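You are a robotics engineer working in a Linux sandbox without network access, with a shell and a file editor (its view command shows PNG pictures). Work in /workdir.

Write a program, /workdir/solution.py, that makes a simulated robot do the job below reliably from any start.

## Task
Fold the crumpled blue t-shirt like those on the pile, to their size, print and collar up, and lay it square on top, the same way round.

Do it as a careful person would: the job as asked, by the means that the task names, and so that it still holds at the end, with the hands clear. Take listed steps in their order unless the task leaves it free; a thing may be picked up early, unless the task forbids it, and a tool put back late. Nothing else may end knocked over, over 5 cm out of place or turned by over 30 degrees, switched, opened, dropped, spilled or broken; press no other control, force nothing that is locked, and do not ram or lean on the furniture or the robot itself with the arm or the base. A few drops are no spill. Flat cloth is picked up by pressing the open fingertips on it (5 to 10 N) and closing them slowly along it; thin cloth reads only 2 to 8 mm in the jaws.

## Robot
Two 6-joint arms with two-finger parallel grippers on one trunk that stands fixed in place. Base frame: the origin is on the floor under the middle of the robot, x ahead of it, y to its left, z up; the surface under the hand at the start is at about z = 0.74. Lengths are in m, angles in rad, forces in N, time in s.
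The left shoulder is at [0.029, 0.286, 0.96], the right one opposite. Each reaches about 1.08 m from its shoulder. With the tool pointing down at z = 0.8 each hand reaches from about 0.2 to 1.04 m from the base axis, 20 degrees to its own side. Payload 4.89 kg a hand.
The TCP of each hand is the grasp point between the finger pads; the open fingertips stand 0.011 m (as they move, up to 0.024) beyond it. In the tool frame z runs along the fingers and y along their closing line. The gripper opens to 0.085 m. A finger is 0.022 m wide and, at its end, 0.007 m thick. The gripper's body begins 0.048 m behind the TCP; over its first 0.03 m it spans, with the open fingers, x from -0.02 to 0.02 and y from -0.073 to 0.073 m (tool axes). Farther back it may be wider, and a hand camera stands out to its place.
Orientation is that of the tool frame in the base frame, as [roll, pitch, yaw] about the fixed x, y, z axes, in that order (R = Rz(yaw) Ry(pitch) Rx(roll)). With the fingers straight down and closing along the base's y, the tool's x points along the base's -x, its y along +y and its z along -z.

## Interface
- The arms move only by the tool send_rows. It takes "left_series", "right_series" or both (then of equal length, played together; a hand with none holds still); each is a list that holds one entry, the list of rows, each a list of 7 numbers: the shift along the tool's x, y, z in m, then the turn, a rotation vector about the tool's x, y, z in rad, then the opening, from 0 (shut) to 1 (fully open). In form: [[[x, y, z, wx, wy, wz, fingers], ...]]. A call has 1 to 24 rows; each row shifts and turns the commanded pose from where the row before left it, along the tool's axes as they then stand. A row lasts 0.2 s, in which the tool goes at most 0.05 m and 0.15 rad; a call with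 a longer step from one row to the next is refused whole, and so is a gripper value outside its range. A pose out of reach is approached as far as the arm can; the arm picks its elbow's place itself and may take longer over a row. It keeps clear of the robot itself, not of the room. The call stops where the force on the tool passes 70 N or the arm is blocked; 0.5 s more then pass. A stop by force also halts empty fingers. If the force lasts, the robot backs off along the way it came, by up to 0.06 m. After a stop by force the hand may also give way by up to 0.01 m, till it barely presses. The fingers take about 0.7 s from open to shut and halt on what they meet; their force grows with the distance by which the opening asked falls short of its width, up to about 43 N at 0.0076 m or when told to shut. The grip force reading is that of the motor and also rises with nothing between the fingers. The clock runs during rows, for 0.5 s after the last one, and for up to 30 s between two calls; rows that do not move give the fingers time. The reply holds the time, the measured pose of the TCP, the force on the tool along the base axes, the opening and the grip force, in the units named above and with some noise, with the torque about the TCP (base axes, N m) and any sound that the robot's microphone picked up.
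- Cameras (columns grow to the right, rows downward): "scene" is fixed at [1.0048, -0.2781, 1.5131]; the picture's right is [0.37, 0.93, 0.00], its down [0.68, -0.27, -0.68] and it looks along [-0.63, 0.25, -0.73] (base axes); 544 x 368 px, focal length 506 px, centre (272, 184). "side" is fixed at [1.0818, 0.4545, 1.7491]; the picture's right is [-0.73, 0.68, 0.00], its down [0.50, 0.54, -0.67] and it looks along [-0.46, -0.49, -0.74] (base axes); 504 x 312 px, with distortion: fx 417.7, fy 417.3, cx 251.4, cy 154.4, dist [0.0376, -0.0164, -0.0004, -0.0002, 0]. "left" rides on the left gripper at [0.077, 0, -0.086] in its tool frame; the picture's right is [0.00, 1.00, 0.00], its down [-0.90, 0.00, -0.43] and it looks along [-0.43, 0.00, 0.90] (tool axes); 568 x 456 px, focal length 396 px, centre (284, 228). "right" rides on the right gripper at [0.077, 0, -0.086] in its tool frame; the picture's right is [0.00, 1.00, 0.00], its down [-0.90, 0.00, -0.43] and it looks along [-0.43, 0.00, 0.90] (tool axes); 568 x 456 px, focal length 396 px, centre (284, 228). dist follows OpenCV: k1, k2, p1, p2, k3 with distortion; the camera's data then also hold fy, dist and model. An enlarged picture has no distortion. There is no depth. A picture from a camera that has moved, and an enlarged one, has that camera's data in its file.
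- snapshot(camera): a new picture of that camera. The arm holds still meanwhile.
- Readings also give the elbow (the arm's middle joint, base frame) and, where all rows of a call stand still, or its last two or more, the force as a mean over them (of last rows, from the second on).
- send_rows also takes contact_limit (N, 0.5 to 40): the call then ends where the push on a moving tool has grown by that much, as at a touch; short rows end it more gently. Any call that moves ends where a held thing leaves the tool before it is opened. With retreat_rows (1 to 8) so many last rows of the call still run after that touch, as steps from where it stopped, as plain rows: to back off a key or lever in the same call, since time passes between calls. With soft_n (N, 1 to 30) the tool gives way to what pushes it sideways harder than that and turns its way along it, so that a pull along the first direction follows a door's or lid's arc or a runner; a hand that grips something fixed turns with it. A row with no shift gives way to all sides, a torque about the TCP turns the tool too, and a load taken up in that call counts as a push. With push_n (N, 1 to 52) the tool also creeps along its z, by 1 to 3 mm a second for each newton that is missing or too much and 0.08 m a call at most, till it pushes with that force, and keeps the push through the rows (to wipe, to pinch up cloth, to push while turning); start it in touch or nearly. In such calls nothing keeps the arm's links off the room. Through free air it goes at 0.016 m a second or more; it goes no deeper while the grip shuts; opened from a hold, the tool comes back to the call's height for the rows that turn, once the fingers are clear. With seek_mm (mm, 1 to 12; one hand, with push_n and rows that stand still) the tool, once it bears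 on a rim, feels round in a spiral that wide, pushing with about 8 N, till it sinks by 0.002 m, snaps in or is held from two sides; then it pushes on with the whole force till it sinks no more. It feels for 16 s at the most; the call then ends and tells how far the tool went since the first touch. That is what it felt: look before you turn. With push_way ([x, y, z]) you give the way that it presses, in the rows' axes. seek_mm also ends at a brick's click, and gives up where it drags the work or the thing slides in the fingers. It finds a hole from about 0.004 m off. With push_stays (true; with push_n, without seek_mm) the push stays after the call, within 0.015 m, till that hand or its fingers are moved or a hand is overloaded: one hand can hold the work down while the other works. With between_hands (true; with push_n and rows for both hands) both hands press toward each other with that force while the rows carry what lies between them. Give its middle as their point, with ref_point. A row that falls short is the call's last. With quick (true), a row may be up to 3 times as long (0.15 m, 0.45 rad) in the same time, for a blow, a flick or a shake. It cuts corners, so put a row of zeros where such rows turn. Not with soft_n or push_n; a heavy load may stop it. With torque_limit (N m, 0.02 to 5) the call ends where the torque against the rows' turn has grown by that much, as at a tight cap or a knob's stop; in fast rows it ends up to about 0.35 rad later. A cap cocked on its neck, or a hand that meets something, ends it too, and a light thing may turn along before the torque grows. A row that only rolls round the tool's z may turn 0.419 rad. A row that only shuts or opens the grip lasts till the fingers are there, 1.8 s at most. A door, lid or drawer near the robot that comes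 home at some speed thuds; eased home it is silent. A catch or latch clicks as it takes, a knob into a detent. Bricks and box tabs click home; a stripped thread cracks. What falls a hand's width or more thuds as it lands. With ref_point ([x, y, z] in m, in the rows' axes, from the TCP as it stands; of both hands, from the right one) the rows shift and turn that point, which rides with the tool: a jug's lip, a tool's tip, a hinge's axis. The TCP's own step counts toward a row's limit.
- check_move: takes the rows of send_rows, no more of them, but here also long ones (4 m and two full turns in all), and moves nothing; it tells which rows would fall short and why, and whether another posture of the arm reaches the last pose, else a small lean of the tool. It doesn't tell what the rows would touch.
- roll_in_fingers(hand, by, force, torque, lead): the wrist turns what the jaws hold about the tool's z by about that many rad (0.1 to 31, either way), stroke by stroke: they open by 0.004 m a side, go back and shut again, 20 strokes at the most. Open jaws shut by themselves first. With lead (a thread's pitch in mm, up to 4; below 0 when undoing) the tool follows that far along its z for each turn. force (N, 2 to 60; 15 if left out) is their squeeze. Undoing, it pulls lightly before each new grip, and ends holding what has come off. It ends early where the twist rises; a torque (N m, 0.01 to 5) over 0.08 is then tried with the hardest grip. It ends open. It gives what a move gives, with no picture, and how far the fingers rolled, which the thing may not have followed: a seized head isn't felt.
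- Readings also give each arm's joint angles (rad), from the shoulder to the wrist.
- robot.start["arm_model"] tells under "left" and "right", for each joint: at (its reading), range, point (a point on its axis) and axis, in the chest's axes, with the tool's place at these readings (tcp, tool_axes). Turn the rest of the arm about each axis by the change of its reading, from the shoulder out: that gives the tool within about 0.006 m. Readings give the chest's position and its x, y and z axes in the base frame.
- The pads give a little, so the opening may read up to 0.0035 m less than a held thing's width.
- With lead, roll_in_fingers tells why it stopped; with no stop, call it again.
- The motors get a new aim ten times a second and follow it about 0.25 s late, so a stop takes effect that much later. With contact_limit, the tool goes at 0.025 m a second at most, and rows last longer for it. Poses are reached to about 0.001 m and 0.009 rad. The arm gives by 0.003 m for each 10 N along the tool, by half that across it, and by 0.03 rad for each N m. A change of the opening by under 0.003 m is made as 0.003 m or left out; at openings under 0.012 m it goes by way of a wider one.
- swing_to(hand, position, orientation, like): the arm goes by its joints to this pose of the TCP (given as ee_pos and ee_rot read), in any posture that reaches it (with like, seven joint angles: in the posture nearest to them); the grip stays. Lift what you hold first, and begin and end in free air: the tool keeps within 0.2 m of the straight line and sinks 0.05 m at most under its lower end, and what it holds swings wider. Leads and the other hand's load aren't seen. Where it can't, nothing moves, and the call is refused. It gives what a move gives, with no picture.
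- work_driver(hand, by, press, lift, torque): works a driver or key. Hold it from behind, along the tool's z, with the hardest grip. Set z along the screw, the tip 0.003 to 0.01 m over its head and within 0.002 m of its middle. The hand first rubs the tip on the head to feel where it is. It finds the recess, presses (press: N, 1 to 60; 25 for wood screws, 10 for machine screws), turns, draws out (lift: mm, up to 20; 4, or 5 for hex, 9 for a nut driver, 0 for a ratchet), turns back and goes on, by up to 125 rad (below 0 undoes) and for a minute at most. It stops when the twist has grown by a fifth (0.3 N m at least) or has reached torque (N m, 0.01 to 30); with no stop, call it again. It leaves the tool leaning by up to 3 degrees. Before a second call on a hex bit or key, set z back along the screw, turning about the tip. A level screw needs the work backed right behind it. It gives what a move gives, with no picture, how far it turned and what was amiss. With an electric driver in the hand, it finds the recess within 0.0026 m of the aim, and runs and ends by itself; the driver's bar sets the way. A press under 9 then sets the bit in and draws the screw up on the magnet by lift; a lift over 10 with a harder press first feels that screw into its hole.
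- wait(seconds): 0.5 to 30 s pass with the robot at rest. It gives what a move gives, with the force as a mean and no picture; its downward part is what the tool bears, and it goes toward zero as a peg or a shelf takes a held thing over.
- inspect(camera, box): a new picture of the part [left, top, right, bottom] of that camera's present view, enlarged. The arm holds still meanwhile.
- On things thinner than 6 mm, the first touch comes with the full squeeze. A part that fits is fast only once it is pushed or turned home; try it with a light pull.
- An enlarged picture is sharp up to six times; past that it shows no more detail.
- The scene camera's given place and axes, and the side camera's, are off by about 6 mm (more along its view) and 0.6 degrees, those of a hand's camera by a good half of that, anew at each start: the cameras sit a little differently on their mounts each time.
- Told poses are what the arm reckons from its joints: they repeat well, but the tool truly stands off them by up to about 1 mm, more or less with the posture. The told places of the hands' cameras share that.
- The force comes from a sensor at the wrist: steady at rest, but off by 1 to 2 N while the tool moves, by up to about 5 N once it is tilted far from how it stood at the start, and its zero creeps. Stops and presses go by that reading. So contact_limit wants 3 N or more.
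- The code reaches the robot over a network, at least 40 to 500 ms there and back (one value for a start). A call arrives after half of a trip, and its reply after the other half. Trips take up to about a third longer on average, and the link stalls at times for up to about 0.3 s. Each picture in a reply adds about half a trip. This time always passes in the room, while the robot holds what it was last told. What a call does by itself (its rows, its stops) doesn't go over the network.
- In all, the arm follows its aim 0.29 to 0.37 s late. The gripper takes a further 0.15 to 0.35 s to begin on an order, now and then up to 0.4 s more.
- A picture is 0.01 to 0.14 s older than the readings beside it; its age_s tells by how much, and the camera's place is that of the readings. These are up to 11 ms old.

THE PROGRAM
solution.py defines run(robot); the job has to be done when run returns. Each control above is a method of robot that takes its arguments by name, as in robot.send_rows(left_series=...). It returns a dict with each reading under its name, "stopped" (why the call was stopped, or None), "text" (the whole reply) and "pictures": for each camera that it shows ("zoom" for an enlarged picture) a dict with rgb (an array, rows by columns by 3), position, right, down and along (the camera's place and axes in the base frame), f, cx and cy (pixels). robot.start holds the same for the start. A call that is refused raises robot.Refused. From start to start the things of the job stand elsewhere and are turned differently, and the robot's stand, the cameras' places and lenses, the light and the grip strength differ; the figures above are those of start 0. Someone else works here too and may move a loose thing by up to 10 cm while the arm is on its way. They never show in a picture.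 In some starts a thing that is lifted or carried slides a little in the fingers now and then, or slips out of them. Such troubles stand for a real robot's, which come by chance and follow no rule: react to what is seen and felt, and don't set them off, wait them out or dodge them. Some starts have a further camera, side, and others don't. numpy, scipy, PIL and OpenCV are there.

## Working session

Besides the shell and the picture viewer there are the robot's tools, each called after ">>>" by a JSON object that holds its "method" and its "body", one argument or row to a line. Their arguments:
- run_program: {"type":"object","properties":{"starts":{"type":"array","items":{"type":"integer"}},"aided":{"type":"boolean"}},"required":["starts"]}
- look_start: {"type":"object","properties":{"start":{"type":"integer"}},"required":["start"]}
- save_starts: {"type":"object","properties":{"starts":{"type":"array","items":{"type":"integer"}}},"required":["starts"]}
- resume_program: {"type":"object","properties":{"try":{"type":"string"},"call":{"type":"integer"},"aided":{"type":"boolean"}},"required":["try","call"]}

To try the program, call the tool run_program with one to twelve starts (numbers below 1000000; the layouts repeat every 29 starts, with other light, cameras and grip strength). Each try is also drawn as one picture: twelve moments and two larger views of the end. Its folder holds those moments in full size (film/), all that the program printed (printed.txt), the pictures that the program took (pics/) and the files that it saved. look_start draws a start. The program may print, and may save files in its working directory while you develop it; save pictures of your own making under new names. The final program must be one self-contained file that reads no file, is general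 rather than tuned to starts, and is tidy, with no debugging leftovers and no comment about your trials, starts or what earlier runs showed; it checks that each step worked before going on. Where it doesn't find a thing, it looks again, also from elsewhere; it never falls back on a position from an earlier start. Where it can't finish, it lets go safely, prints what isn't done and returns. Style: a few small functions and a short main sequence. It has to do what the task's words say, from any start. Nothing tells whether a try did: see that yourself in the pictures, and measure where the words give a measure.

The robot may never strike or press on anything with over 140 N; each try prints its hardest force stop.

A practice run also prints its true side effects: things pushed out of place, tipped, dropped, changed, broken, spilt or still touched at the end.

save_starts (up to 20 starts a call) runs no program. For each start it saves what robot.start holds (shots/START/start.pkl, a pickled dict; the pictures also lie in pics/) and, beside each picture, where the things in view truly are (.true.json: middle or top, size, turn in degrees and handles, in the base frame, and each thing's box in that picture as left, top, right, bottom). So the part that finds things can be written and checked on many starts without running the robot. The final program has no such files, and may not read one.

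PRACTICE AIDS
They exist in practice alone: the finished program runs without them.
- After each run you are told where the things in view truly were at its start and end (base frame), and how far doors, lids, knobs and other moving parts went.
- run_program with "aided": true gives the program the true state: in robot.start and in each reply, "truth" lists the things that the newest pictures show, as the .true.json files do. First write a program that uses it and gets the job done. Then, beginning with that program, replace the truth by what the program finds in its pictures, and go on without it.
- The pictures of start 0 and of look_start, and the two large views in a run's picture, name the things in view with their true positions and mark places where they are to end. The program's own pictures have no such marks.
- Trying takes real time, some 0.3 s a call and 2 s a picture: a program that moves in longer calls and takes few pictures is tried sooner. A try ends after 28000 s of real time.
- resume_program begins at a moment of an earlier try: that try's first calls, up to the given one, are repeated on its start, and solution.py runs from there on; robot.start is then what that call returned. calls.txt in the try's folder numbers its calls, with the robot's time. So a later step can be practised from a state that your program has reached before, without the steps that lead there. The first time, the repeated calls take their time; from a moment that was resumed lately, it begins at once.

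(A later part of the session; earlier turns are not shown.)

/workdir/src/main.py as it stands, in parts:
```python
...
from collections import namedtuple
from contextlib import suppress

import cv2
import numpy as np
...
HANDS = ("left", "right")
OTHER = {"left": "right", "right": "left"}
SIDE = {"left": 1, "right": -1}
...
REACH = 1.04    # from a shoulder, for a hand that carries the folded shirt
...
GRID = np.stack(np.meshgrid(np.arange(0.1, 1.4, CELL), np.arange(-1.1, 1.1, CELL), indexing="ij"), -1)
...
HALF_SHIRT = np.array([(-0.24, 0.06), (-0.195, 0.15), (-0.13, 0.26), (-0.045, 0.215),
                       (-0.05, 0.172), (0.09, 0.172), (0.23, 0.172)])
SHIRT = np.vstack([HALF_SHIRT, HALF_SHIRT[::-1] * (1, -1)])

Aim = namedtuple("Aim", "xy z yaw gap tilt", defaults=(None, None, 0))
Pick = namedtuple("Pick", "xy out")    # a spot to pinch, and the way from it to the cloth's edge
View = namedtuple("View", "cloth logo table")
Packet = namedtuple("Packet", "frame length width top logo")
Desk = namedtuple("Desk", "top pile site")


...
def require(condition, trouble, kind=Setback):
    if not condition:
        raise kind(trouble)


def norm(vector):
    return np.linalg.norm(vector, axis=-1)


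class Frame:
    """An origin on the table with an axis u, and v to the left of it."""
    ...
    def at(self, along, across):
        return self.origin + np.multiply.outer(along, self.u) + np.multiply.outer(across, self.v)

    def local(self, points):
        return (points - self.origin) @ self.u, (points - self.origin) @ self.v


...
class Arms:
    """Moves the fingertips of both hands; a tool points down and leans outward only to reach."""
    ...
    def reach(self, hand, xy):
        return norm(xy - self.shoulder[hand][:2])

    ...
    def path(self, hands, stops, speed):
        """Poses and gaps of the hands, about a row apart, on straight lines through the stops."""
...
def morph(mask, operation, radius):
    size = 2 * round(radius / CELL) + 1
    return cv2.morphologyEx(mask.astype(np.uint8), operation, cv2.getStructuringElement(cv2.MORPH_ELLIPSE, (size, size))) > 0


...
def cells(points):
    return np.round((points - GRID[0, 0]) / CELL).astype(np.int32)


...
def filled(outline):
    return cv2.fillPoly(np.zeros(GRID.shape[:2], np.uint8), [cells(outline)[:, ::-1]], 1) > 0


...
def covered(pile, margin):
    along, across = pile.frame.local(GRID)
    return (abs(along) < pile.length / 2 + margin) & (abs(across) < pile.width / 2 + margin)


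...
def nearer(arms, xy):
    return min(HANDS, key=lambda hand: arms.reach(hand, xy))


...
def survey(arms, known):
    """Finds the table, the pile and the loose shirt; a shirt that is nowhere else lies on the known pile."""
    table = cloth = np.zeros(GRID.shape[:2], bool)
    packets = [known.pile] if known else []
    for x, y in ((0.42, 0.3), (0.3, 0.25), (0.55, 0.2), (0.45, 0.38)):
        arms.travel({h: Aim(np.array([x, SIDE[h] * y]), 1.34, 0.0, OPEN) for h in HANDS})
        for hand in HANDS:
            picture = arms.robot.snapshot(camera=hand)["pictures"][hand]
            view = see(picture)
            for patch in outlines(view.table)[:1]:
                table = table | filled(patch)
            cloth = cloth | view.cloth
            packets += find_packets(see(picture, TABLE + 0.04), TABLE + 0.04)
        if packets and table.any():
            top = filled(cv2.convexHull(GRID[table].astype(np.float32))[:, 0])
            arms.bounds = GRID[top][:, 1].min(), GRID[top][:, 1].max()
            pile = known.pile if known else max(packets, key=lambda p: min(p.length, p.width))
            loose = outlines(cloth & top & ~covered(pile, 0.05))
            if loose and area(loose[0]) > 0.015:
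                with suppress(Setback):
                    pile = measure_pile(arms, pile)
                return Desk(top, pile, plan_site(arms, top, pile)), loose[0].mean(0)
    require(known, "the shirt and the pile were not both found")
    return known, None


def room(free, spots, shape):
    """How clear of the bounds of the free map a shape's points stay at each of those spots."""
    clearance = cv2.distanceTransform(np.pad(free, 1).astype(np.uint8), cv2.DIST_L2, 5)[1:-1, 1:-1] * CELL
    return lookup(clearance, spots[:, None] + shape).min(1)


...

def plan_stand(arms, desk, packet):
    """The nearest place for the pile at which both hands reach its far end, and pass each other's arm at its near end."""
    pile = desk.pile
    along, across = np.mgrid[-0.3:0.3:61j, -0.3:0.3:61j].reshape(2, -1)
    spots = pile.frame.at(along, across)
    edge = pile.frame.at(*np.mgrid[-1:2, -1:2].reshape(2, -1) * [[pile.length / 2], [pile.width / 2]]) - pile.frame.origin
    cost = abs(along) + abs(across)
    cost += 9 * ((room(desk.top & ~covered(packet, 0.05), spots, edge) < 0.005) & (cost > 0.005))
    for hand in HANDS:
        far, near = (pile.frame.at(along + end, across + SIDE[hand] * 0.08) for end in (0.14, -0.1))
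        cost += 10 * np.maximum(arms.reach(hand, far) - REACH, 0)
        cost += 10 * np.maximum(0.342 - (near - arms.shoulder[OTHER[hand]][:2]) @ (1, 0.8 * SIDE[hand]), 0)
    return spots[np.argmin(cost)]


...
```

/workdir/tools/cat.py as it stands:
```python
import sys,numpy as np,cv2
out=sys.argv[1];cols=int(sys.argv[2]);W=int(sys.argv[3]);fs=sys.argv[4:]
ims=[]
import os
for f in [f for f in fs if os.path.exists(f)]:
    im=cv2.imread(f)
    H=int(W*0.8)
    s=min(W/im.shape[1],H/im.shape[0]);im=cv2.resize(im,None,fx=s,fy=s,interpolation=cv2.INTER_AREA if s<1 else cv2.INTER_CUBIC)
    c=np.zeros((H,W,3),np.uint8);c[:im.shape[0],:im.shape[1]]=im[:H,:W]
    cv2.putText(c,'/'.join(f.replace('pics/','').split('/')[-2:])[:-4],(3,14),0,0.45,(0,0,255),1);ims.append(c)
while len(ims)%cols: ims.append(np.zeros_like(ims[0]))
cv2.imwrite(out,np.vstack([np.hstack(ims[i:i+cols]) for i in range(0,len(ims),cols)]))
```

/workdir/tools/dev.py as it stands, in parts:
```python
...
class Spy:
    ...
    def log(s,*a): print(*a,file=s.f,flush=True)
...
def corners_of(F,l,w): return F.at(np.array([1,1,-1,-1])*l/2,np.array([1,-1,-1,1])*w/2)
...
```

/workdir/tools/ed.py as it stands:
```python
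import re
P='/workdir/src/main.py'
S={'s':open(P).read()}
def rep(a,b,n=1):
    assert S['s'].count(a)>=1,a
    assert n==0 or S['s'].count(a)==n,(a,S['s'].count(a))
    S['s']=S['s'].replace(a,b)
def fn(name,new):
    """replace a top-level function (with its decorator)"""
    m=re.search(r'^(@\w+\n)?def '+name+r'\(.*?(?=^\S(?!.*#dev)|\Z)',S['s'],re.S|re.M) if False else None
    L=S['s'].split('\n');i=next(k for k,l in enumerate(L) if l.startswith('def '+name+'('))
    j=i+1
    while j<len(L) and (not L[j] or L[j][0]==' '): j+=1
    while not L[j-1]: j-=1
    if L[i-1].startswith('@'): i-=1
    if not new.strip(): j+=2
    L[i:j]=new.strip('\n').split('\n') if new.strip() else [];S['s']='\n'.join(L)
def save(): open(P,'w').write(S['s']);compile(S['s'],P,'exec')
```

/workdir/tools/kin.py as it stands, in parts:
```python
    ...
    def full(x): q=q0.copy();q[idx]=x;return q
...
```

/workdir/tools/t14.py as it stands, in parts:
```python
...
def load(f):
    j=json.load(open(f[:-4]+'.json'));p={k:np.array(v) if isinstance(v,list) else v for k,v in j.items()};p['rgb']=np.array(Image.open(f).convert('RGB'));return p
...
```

```bash
cd /workdir && cat > tools/t16.py <<'E'
import sys,glob,cv2,numpy as np
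def prof(f):
    im=cv2.imread(f).astype(float)+4
    red=(im[...,2]>250)&(im[...,1]<10)
    im=cv2.inpaint(np.clip(im,0,255).astype(np.uint8),red.astype(np.uint8),1,cv2.INPAINT_TELEA).astype(float)
    w=np.log(im[...,2]/im[...,0]);w-=np.median(w[:12])
    m=((w<-0.5)&(im[...,0]>45)).astype(np.uint8)
    c=max(cv2.findContours(m,cv2.RETR_EXTERNAL,cv2.CHAIN_APPROX_NONE)[0],key=cv2.contourArea)
    m=cv2.drawContours(m*0,[c],0,1,-1)
    pts=np.argwhere(cv2.Canny(red.astype(np.uint8)*255,1,2)>0)[:,::-1].astype(np.float32)
    ctr,_,a=cv2.minAreaRect(pts);a=(a+45)%90-45
    m=cv2.warpAffine(m*255,cv2.getRotationMatrix2D(ctr,a,1),m.shape[::-1])>127
    out=[]
    for k in range(4):
        r=np.rot90(m,k);cols=np.where(r.sum(0)>60)[0];e=r[:,cols].argmax(0)
        out.append((int(np.percentile(e,50)-e.min()),int(np.percentile(e,25)-e.min())))
    return out
for d in sorted(sum((glob.glob(f'runs/{b}_*') for b in sys.argv[1:]),[])):
    F=sorted(glob.glob(d+'/d*_final.png'));P=sorted(glob.glob(d+'/d*_packet.png'))
    if F: print(d,'packet',prof(P[-1]),'final',prof(F[-1]))
E
python tools/t16.py 036 037; python tools/cat.py view/a.png 6 300 $(for s in 78 79 81 82 83 84 85 86 87 89; do ls runs/037_start$s/d*_packet.png | tail -1;  ls runs/037_start$s/d*_final.png | tail -1; done)
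```

```text
runs/036_start65 packet [(11, 7), (4, 3), (3, 2), (2, 2)] final [(13, 9), (4, 2), (8, 6), (4, 2)]
runs/036_start68 packet [(13, 4), (4, 2), (6, 3), (4, 2)] final [(11, 4), (5, 3), (5, 1), (5, 1)]
runs/036_start69 packet [(11, 7), (5, 4), (2, 2), (3, 2)] final [(15, 10), (2, 2), (10, 5), (10, 6)]
runs/036_start70 packet [(10, 6), (5, 3), (4, 1), (7, 2)] final [(13, 9), (2, 1), (10, 5), (3, 2)]
runs/036_start71 packet [(14, 12), (4, 2), (12, 3), (8, 4)] final [(15, 7), (12, 5), (24, 8), (7, 5)]
runs/036_start73 packet [(10, 5), (2, 0), (3, 1), (6, 4)] final [(11, 8), (6, 1), (4, 2), (6, 3)]
runs/036_start76 packet [(12, 9), (5, 4), (4, 1), (3, 1)] final [(14, 8), (7, 5), (10, 6), (7, 3)]
runs/037_start78 packet [(20, 11), (3, 1), (3, 2), (5, 4)] final [(11, 8), (3, 2), (7, 4), (4, 2)]
runs/037_start79 packet [(8, 4), (6, 5), (9, 1), (4, 2)] final [(12, 6), (4, 2), (9, 6), (3, 2)]
runs/037_start81 packet [(12, 10), (2, 1), (5, 2), (5, 2)] final [(10, 5), (13, 5), (9, 7), (11, 7)]
runs/037_start82 packet [(11, 5), (4, 2), (3, 2), (4, 2)] final [(15, 13), (8, 6), (9, 3), (6, 1)]
runs/037_start83 packet [(11, 6), (5, 3), (23, 3), (5, 2)] final [(12, 9), (3, 2), (9, 5), (7, 5)]
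runs/037_start84 packet [(11, 8), (3, 3), (6, 1), (3, 1)] final [(24, 15), (17, 8), (17, 5), (9, 7)]
runs/037_start85 packet [(15, 12), (1, 1), (2, 1), (3, 1)] final [(17, 7), (12, 5), (7, 4), (11, 9)]
runs/037_start86 packet [(7, 4), (4, 2), (16, 1), (5, 4)] final [(11, 9), (4, 2), (10, 5), (1, 1)]
runs/037_start87 packet [(9, 6), (2, 2), (4, 1), (2, 1)] final [(11, 7), (10, 5), (9, 6), (4, 2)]
runs/037_start88 packet [(19, 14), (4, 2), (4, 2), (3, 2)] final [(9, 3), (7, 5), (8, 6), (16, 7)]
runs/037_start89 packet [(10, 6), (3, 3), (24, 6), (1, 1)] final [(5, 3), (2, 0), (17, 7), (6, 2)]
```

View /workdir/view/a.png

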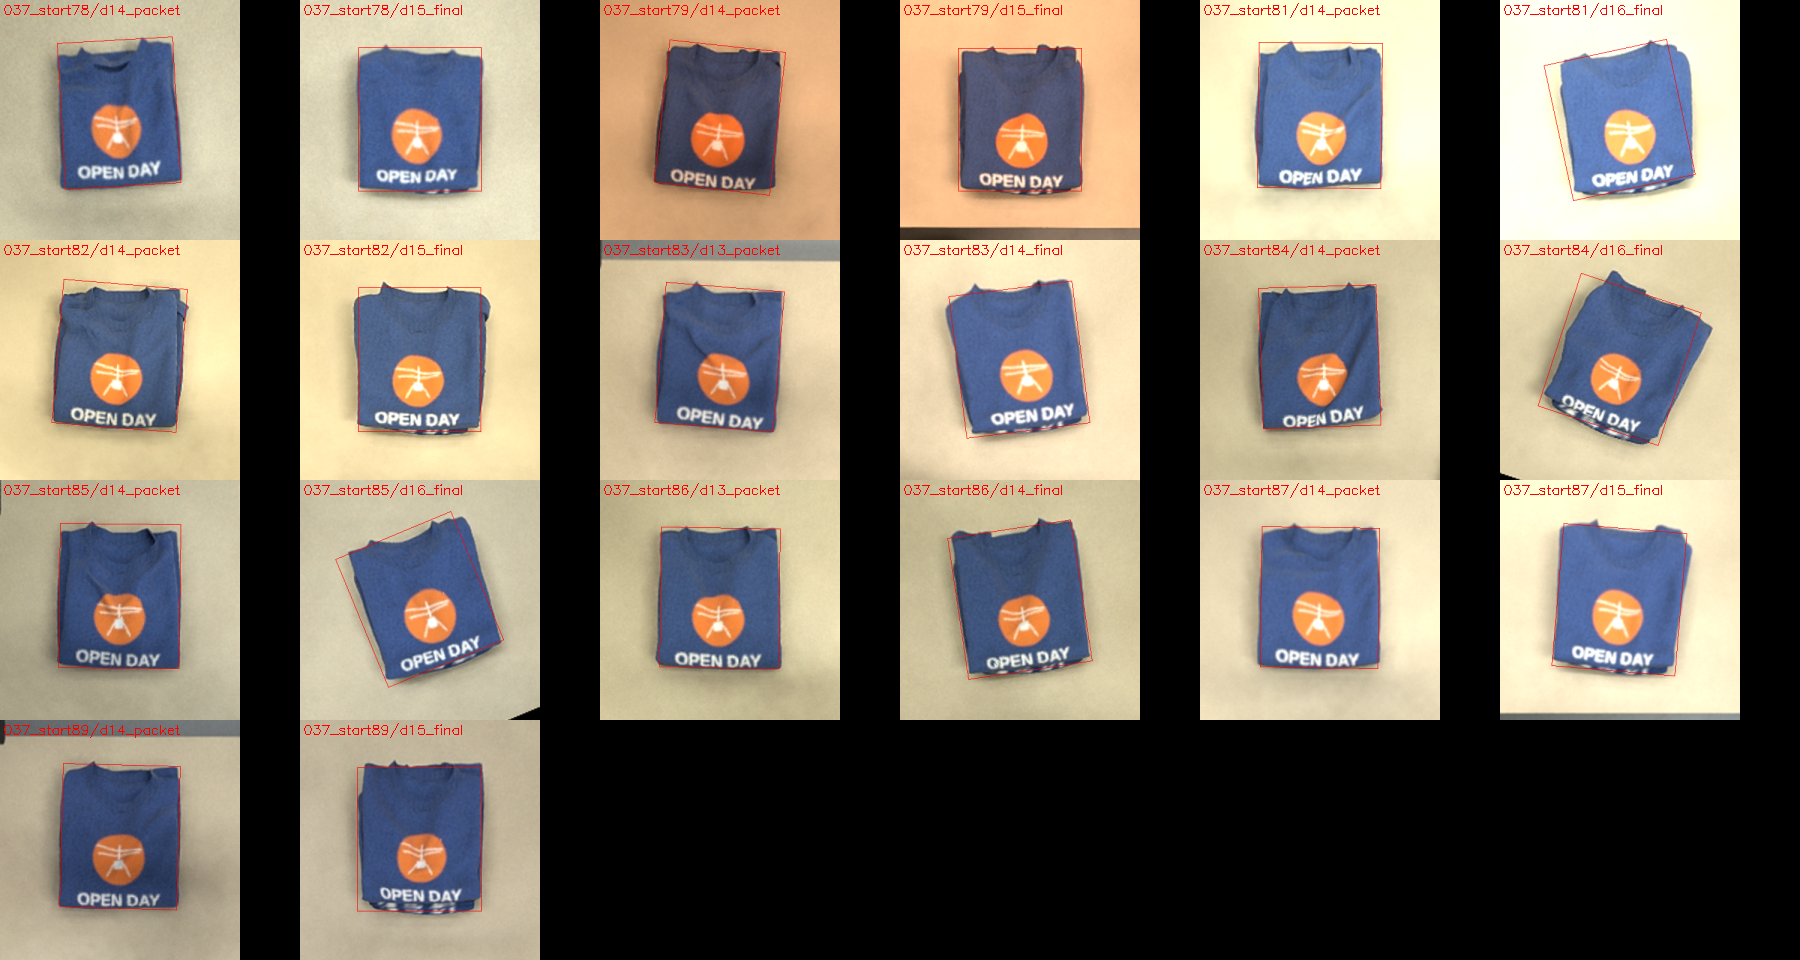

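```bash
cd /workdir && grep -n "ends = {h: strip.at" src/main*.py runs/03[3-7]_start{38,53,65,78}/solution.py 2>/dev/null; grep -n "fold + 0\|fold - 0" src/main*.py; python tools/t16.py 033 035 | cut -c1-130; cat runs/037_start78/pics/000_scene.json | head -30; ls runs/037_start78; cat shots/0/pics/*scene.true.json | head -80
```

```text
src/main.py:751:    ends = {h: strip.at(0.004 - along, SIDE[h] * 0.075) for h in HANDS}
src/main_021.py:634:    ends = {h: strip.at(*np.multiply(strip.local(picks[h].xy), (-1, 1.04)) + (0.008 * (way < 0), 0)) for h in HANDS}
src/main_030.py:665:    ends = {h: strip.at(*np.multiply(strip.local(picks[h].xy), (-1, 1.02))) for h in HANDS}
src/main_032.py:706:    ends = {h: strip.at(-along, SIDE[h] * 0.079) for h in HANDS}
src/main_035.py:724:    ends = {h: strip.at(-along, SIDE[h] * 0.075) for h in HANDS}
src/main_036.py:742:    ends = {h: strip.at(0.008 - along, SIDE[h] * 0.075) for h in HANDS}
runs/033_start38/solution.py:718:    ends = {h: strip.at(-along, SIDE[h] * 0.079) for h in HANDS}
runs/035_start53/solution.py:724:    ends = {h: strip.at(-along, SIDE[h] * 0.075) for h in HANDS}
runs/036_start65/solution.py:742:    ends = {h: strip.at(0.008 - along, SIDE[h] * 0.075) for h in HANDS}
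runs/037_start78/solution.py:751:    ends = {h: strip.at(0.004 - along, SIDE[h] * 0.075) for h in HANDS}
src/main.py:833:                ((0.12, length - 0.03), (0.04, length - 0.08), (-0.06, 0.07), (fold + 0.001, 0.028))), speed=0.12)
src/main_018.py:583:    arms.move({hand: Aim(fold - 0.05 * packet.u, TABLE + 0.13, packet.yaw + turn)},
src/main_018.py:584:              {hand: Aim(fold - 0.14 * packet.u, pile.top + length + 0.03, packet.yaw + turn)},
src/main_032.py:784:                ((0.12, length - 0.03), (0.04, length - 0.08), (-0.06, 0.07), (fold + 0.005, 0.028))), speed=0.12)
src/main_035.py:806:                ((0.12, length - 0.03), (0.04, length - 0.08), (-0.06, 0.07), (fold + 0.001, 0.028))), speed=0.12)
src/main_036.py:824:                ((0.12, length - 0.03), (0.04, length - 0.08), (-0.06, 0.07), (fold + 0.001, 0.028))), speed=0.12)
runs/033_start38 packet [(10, 7), (2, 1), (3, 1), (4, 1)] final [(11, 5), (16, 7), (7, 5), (8, 7)]
runs/033_start39 packet [(6, 4), (7, 4), (11, 7), (7, 5)] final [(22, 14), (5, 4), (25, 9), (5, 1)]
runs/033_start41 packet [(12, 7), (3, 2), (9, 5), (3, 1)] final [(17, 5), (5, 3), (15, 6), (6, 2)]
runs/033_start42 packet [(9, 7), (2, 1), (8, 3), (3, 2)] final [(11, 3), (3, 2), (11, 6), (10, 5)]
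runs/033_start43 packet [(9, 5), (6, 4), (7, 4), (7, 5)] final [(10, 6), (8, 5), (17, 8), (4, 3)]
runs/033_start45 packet [(8, 5), (3, 2), (25, 7), (3, 1)] final [(14, 11), (3, 2), (12, 4), (4, 2)]
runs/033_start47 packet [(3, 2), (3, 1), (19, 6), (1, 1)] final [(7, 3), (6, 4), (11, 6), (4, 1)]
runs/033_start49 packet [(6, 5), (3, 2), (6, 3), (3, 2)] final [(10, 6), (3, 2), (23, 14), (13, 7)]
runs/033_start50 packet [(10, 6), (3, 2), (4, 2), (3, 2)] final [(12, 7), (3, 1), (16, 6), (2, 1)]
runs/033_start52 packet [(11, 5), (7, 4), (11, 7), (4, 2)] final [(11, 5), (7, 3), (21, 14), (12, 4)]
runs/035_start53 packet [(6, 3), (3, 2), (12, 8), (2, 1)] final [(16, 12), (2, 1), (19, 9), (2, 1)]
runs/035_start55 packet [(9, 6), (2, 1), (7, 2), (2, 1)] final [(13, 7), (14, 6), (11, 7), (9, 7)]
runs/035_start58 packet [(8, 7), (4, 1), (5, 2), (10, 8)] final [(11, 8), (2, 1), (18, 6), (8, 5)]
runs/035_start60 packet [(8, 5), (3, 2), (22, 12), (7, 5)] final [(10, 3), (4, 2), (17, 7), (11, 6)]
runs/035_start62 packet [(9, 7), (1, 1), (14, 7), (4, 1)] final [(12, 8), (5, 4), (22, 8), (14, 5)]
runs/035_start64 packet [(10, 7), (3, 2), (1, 1), (1, 1)] final [(14, 9), (3, 2), (5, 3), (14, 4)]
{"position": [1.0093, 0.1351, 1.4242], "right": [-0.3849, 0.923, 0.0], "down": [0.6491, 0.2707, -0.711], "along": [-0.6562, -0.2736, -0.7032], "f": 505.5, "cx": 272.0, "cy": 184.0, "age_s": 0.082}calls.txt
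d01_pile.png
d02_heap.png
d03_tail.png
d04_triangle.png
d05_hem.png
d06_flat.png
d07_side.png
d08_side.png
d09_side.png
d10_side.png
d11_strip.png
d12_pile.png
d13_packet.png
d14_packet.png
d15_final.png
film
film.png
log.txt
pics
printed.txt
solution.py
{"time_s": 0.0, "things": [{"name": "blue t-shirt", "centre": [0.599, -0.056, 0.766], "corners": [[0.708, -0.008, 0.743], [0.567, 0.09, 0.748], [0.479, -0.105, 0.745], [0.622, -0.188, 0.769]], "top_z": 0.82, "own_corners": [[0.547, -0.086, 0.746], [0.567, -0.036, 0.742], [0.613, -0.088, 0.741], [0.579, 0.088, 0.747]], "lies_open": 0.2, "neck": [0.634, -0.013, 0.742], "box": [229, 237, 368, 350]}, {"name": "folded blue t-shirt", "centre": [0.606, -0.32, 0.771], "size": [0.215, 0.244, 0.021], "yaw": -93.0, "tilt": 0, "foot_top_z": [0.761, 0.781], "box": [73, 273, 222, 368]}, {"name": "folded blue t-shirt", "centre": [0.603, -0.331, 0.75], "size": [0.215, 0.244, 0.021], "yaw": -96.0, "tilt": 0, "foot_top_z": [0.738, 0.762]}]}
```

```bash
cd /workdir && cat > tools/t17.py <<'E'
import sys,glob,cv2,numpy as np
ims=[]
for kind in ('triangle','hem','flat'):
    im=np.full((720,720,3),255,np.uint8)
    for d in sorted(glob.glob('runs/03[67]_*')):
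        F=sorted(glob.glob(d+f'/d0[3-7]_{kind}.png'))
        for f in F[:1]:
            a=cv2.imread(f);red=(a[...,2]==255)&(a[...,1]==0)&(a[...,0]==0);im[red]=np.random.randint(0,200,3)
    for k in range(-3,4):
        cv2.line(im,(360+100*k,0),(360+100*k,720),(200,200,200));cv2.line(im,(0,360+100*k),(720,360+100*k),(200,200,200))
    ims.append(im)
cv2.imwrite('view/a.png',cv2.resize(np.hstack(ims),None,fx=0.8,fy=0.8,interpolation=cv2.INTER_AREA))
E
python tools/t17.py
```

```text
(no output)
```

View /workdir/view/a.png

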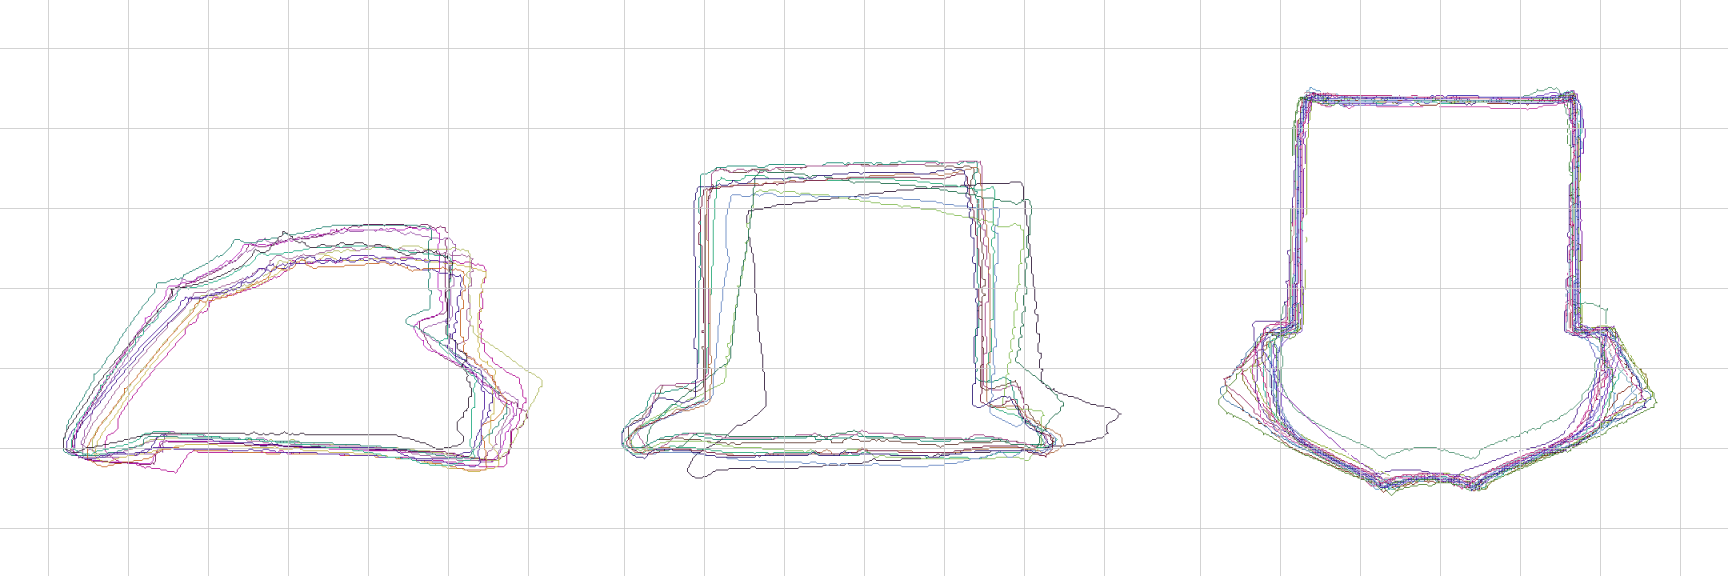

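```bash
cd /workdir && cp src/main.py src/main_037.py && python - <<'E'
import sys; sys.path.insert(0,'tools')
from ed import *
rep("from contextlib import suppress\n","from contextlib import suppress\nfrom dataclasses import dataclass, replace\n")
rep('''SHIRT = np.vstack([HALF_SHIRT, HALF_SHIRT[::-1] * (1, -1)])
''','''SHIRT = np.vstack([HALF_SHIRT, HALF_SHIRT[::-1] * (1, -1)])
# Points on the room that the shirt takes up while it is laid flat, and while it still lies doubled.
FLAT_ROOM = np.vstack([SHIRT, SHIRT / 2, SHIRT * (1, 0), SHIRT * (-0.9, 0.9), (-0.26, 0.08), (-0.26, -0.08)])
DOUBLED_ROOM = np.array([(along, side * across) for side in (1, -1)
                         for along, across in ((-0.2, 0.28), (-0.14, 0.3), (-0.04, 0.26), (0.06, 0.24))])
''')
rep('''Desk = namedtuple("Desk", "top pile site")
''','''

@dataclass
class Desk:
    top: np.ndarray            # the map of the table
    pile: Packet
    site: "Frame" = None       # where the shirt is to lie flat
    berth: np.ndarray = None   # where the pile is to stand meanwhile
    home: np.ndarray = None    # where the pile was first slid from
''')
rep('''                return Desk(top, pile, plan_site(arms, top, pile)), loose[0].mean(0)''',
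'''                return Desk(top, pile, *plan_site(arms, top, pile), known and known.home), loose[0].mean(0)''')
fn('plan_site','''
def pile_spots(pile, free, step):
    """Spots within the free map that the pile may be slid to, its own among them, and how far it slides to each."""
    along, across = step * np.mgrid[-round(0.4 / step):0.4 / step, -round(0.4 / step):0.4 / step].reshape(2, -1)
    spots, ways = pile.frame.at(along, across), abs(along) + abs(across)
    edge = pile.frame.at(*np.mgrid[-1:2, -1:2].reshape(2, -1) * [[pile.length / 2], [pile.width / 2]]) - pile.frame.origin
    fits = (room(free, spots, edge) >= 0.005) | (ways == 0)
    return spots[fits], ways[fits]


def plan_site(arms, top, pile):
    """A site for the flat shirt that needs little stretch of the arms, and a berth for the pile clear of it.

    The pile is to leave its place only where the shirt would else lie at the limit of reach."""
    spots = GRID[230:400:5, 350:-350:5].reshape(-1, 2)
    strain = np.max([arms.reach(h, spots + (0.22, SIDE[h] * 0.06)) for h in HANDS], 0)
    cramp = np.maximum(0.37 - np.min([arms.reach(h, spots + (-0.245, SIDE[h] * 0.075)) for h in HANDS], 0), 0)
    cost = strain + 3 * np.maximum(strain - 0.92, 0) + 9 * np.maximum(strain - 1.02, 0) + 9 * cramp
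    on_table = room(top, spots, FLAT_ROOM)
    spots, cost, on_table = (values[(on_table >= 0.02) & (strain < 1.1)] for values in (spots, cost, on_table))
    plans = []
    for berth, way in zip(*pile_spots(pile, morph(top, cv2.MORPH_ERODE, 0.015), 0.04)):
        along, across = Frame(berth, pile.frame.u).local(spots[:, None] + FLAT_ROOM)
        off_pile = np.hypot(np.maximum(abs(along) - pile.length / 2, 0), np.maximum(abs(across) - pile.width / 2, 0))
        clear = np.minimum(on_table, off_pile.min(1) - 0.023)
        total = cost - 2 * np.minimum(clear, 0.06) + (way > 0) * (0.4 + 0.5 * way)
        if np.any(clear >= 0.02) and (way == 0 or arms.reach(nearer(arms, berth), berth) < 0.88):
            best = np.argmin(total + 99 * (clear < 0.02))
            plans.append((total[best], spots[best], berth))
    require(plans, "there is no room to spread the shirt")
    _, site, berth = min(plans, key=lambda plan: plan[0])
    note('site', site, max(arms.reach(h, site + (0.22, SIDE[h] * 0.06)) for h in HANDS), 'berth', pile.frame.local(berth), berth)  #dev
    return Frame(site, np.array([1, 0])), berth


def plan_aside(desk):
    """The place nearest the site with room for the doubled shirt, which is wider."""
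    spots = desk.site.at(*np.mgrid[0:0.1:11j, -0.1:0.1:21j].reshape(2, -1))
    clear = room(desk.top & ~covered(desk.pile, 0.02), spots, DOUBLED_ROOM)
    return Frame(spots[np.argmin(norm(spots - desk.site.origin) - 6 * np.minimum(clear, 0.025))], desk.site.u)
''')
fn('plan_stand','''
def plan_stand(arms, desk, packet):
    """The nearest place for the pile at which both hands reach its far end, and pass each other's arm at its near end."""
    spots, cost = pile_spots(desk.pile, desk.top & ~covered(packet, 0.05), 0.01)
    axes = Frame((0, 0), desk.pile.frame.u)
    for hand in HANDS:
        far, near = (spots + axes.at(end, SIDE[hand] * 0.08) for end in (0.14, -0.1))
        cost += 10 * np.maximum(arms.reach(hand, far) - REACH, 0)
        cost += 10 * np.maximum(0.342 - (near - arms.shoulder[OTHER[hand]][:2]) @ (1, 0.8 * SIDE[hand]), 0)
    return spots[np.argmin(cost)]
''')
save()
E
cat > tools/t15.py <<'E'
import sys,glob,pickle,time;sys.path.insert(0,'tools')
exec(open('src/main.py').read());exec(open('tools/dev.py').read())
LAST=[]
note=lambda *a:LAST.append(a); show=lambda *a,**k:None
T=pickle.load(open('tools/tables.pkl','rb'))
class R: start=pickle.load(open('shots/0/start.pkl','rb'))
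arms=Arms(R);ims=[]
for s in range(29):
    t=T[s];F=Frame(t['pile'],np.array([np.cos(t['yaw']),np.sin(t['yaw'])]));F=Frame(F.at(-0.009,0),F.u);pile=Packet(F,0.239,0.207,0.78,None)
    top=filled(t['box']) if s!=22 else np.load('tools/top22.npy')
    t0=time.time();S,berth=plan_site(arms,top,pile);a=LAST[-1];t0=time.time()-t0
    desk=Desk(top,pile._replace(frame=Frame(berth,F.u)),S,berth);A=plan_aside(desk)
    pk=Packet(Frame(S.at(0.11,0),S.u),0.245,0.21,None,None);st=plan_stand(arms,desk,pk)
    print(s,'pile',np.round(t['pile'],2),round(np.degrees(t['yaw'])),'|',S.origin.round(2),round(a[2],3),'berth',np.round(a[4],2),'aside',(A.origin-S.origin).round(2),'stand',np.round(desk.pile.frame.local(st),2),'%.1fs'%t0)
    if s in (1,8,14,22,3,5):
        im=np.dstack([top*np.uint8(200)]*3).copy()
        def d(p,c): cv2.polylines(im,[np.ascontiguousarray(cells(p)[:,::-1])],True,c,2)
        d(corners_of(*pile[:3]),(0,0,255));d(corners_of(*desk.pile[:3]),(0,160,0));d(corners_of(Frame(st,F.u),*pile[1:3]),(255,0,255));d(S.at(*SHIRT.T),(255,0,0));d(A.at(*DOUBLED_ROOM[[0,1,2,3,7,6,5,4]].T),(0,200,255))
        ims.append(im[::-1,::-1][100:,150:-150])
cv2.imwrite('view/a.png',cv2.resize(np.vstack([np.hstack(ims[:3]),np.hstack(ims[3:])]),None,fx=0.6,fy=0.6,interpolation=cv2.INTER_AREA))
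E
python tools/t15.py
```

```text
0 pile [ 0.61 -0.32] -3 | [0.69 0.09] 0.962 berth [0. 0.] aside [0.02 0.04] stand [0. 0.] 0.3s
1 pile [ 0.81 -0.24] -14 | [0.78 0.  ] 1.007 berth [ 0.  -0.2] aside [0.   0.04] stand [-0.12  0.06] 0.1s
2 pile [ 0.54 -0.31] 3 | [0.61 0.13] 0.913 berth [0. 0.] aside [0.   0.01] stand [0. 0.] 0.3s
3 pile [ 0.68 -0.18] 26 | [0.66 0.21] 0.999 berth [0. 0.] aside [0.   0.04] stand [0. 0.] 0.3s
4 pile [ 0.68 -0.42] -16 | [0.69 0.01] 0.927 berth [0. 0.] aside [0.   0.05] stand [-0.08 -0.  ] 0.3s
5 pile [ 0.73 -0.3 ] -30 | [0.74 0.11] 1.015 berth [0. 0.] aside [0.   0.04] stand [-0.06 -0.  ] 0.2s
6 pile [ 0.84 -0.38] -24 | [0.79 0.02] 1.023 berth [0. 0.] aside [0.03 0.05] stand [-0.18  0.02] 0.1s
7 pile [ 0.7  -0.35] 29 | [0.69 0.04] 0.939 berth [0. 0.] aside [0.02 0.04] stand [0. 0.] 0.3s
8 pile [ 0.73 -0.34] -24 | [0.78 0.  ] 1.007 berth [ 0.   -0.12] aside [0.   0.04] stand [-0.07  0.12] 0.1s
9 pile [ 0.72 -0.48] 28 | [0.74 0.  ] 0.969 berth [0. 0.] aside [0. 0.] stand [-0.01  0.03] 0.2s
10 pile [ 0.68 -0.28] 30 | [0.65 0.11] 0.937 berth [0. 0.] aside [0.   0.05] stand [0. 0.] 0.3s
11 pile [ 0.66 -0.34] -11 | [0.69 0.09] 0.962 berth [0. 0.] aside [0.   0.04] stand [0. 0.] 0.3s
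12 pile [ 0.54 -0.31] 12 | [0.61 0.13] 0.913 berth [0. 0.] aside [0. 0.] stand [0. 0.] 0.5s
13 pile [ 0.55 -0.42] -17 | [0.62 0.05] 0.881 berth [0. 0.] aside [0.   0.01] stand [0. 0.] 0.5s
14 pile [ 0.67 -0.11] 19 | [0.69 0.1 ] 0.967 berth [-0.04 -0.16] aside [0.   0.05] stand [0. 0.] 0.2s
15 pile [ 0.56 -0.24] -27 | [0.65 0.21] 0.99 berth [0. 0.] aside [0.02 0.03] stand [0. 0.] 0.4s
16 pile [ 0.53 -0.34] -2 | [0.59 0.11] 0.885 berth [0. 0.] aside [0. 0.] stand [0. 0.] 0.3s
17 pile [ 0.44 -0.48] 27 | [0.56 0.  ] 0.805 berth [0. 0.] aside [0. 0.] stand [ 0.1 -0. ] 0.3s
18 pile [ 0.61 -0.28] -6 | [0.69 0.14] 0.986 berth [0. 0.] aside [0.   0.04] stand [0. 0.] 0.3s
19 pile [ 0.59 -0.63] -11 | [0.63 0.  ] 0.868 berth [0. 0.] aside [0. 0.] stand [-0.12  0.11] 0.3s
20 pile [ 0.66 -0.28] -1 | [0.69 0.14] 0.986 berth [0. 0.] aside [0.   0.04] stand [0. 0.] 0.4s
21 pile [ 0.44 -0.34] 1 | [0.59 0.1 ] 0.88 berth [0. 0.] aside [0.   0.01] stand [0. 0.] 0.7s
22 pile [ 0.62 -0.1 ] -33 | [ 0.65 -0.2 ] 0.985 berth [0.04 0.36] aside [ 0.08 -0.01] stand [0. 0.] 0.2s
23 pile [ 0.74 -0.42] 11 | [0.74 0.  ] 0.969 berth [0. 0.] aside [0.   0.01] stand [-0.    0.05] 0.2s
24 pile [ 0.6  -0.32] -2 | [0.62 0.13] 0.921 berth [0. 0.] aside [0. 0.] stand [0. 0.] 0.7s
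25 pile [ 0.43 -0.39] 10 | [0.56 0.06] 0.834 berth [0. 0.] aside [0. 0.] stand [ 0.02 -0.  ] 0.5s
26 pile [ 0.73 -0.42] -17 | [0.78 0.02] 1.014 berth [0. 0.] aside [0.   0.04] stand [-0.09  0.06] 0.1s
27 pile [ 0.68 -0.6 ] 20 | [0.67 0.  ] 0.905 berth [0. 0.] aside [0. 0.] stand [-0.01  0.12] 0.4s
28 pile [ 0.62 -0.21] 11 | [0.64 0.18] 0.965 berth [0. 0.] aside [0.   0.04] stand [0. 0.] 0.6s
```

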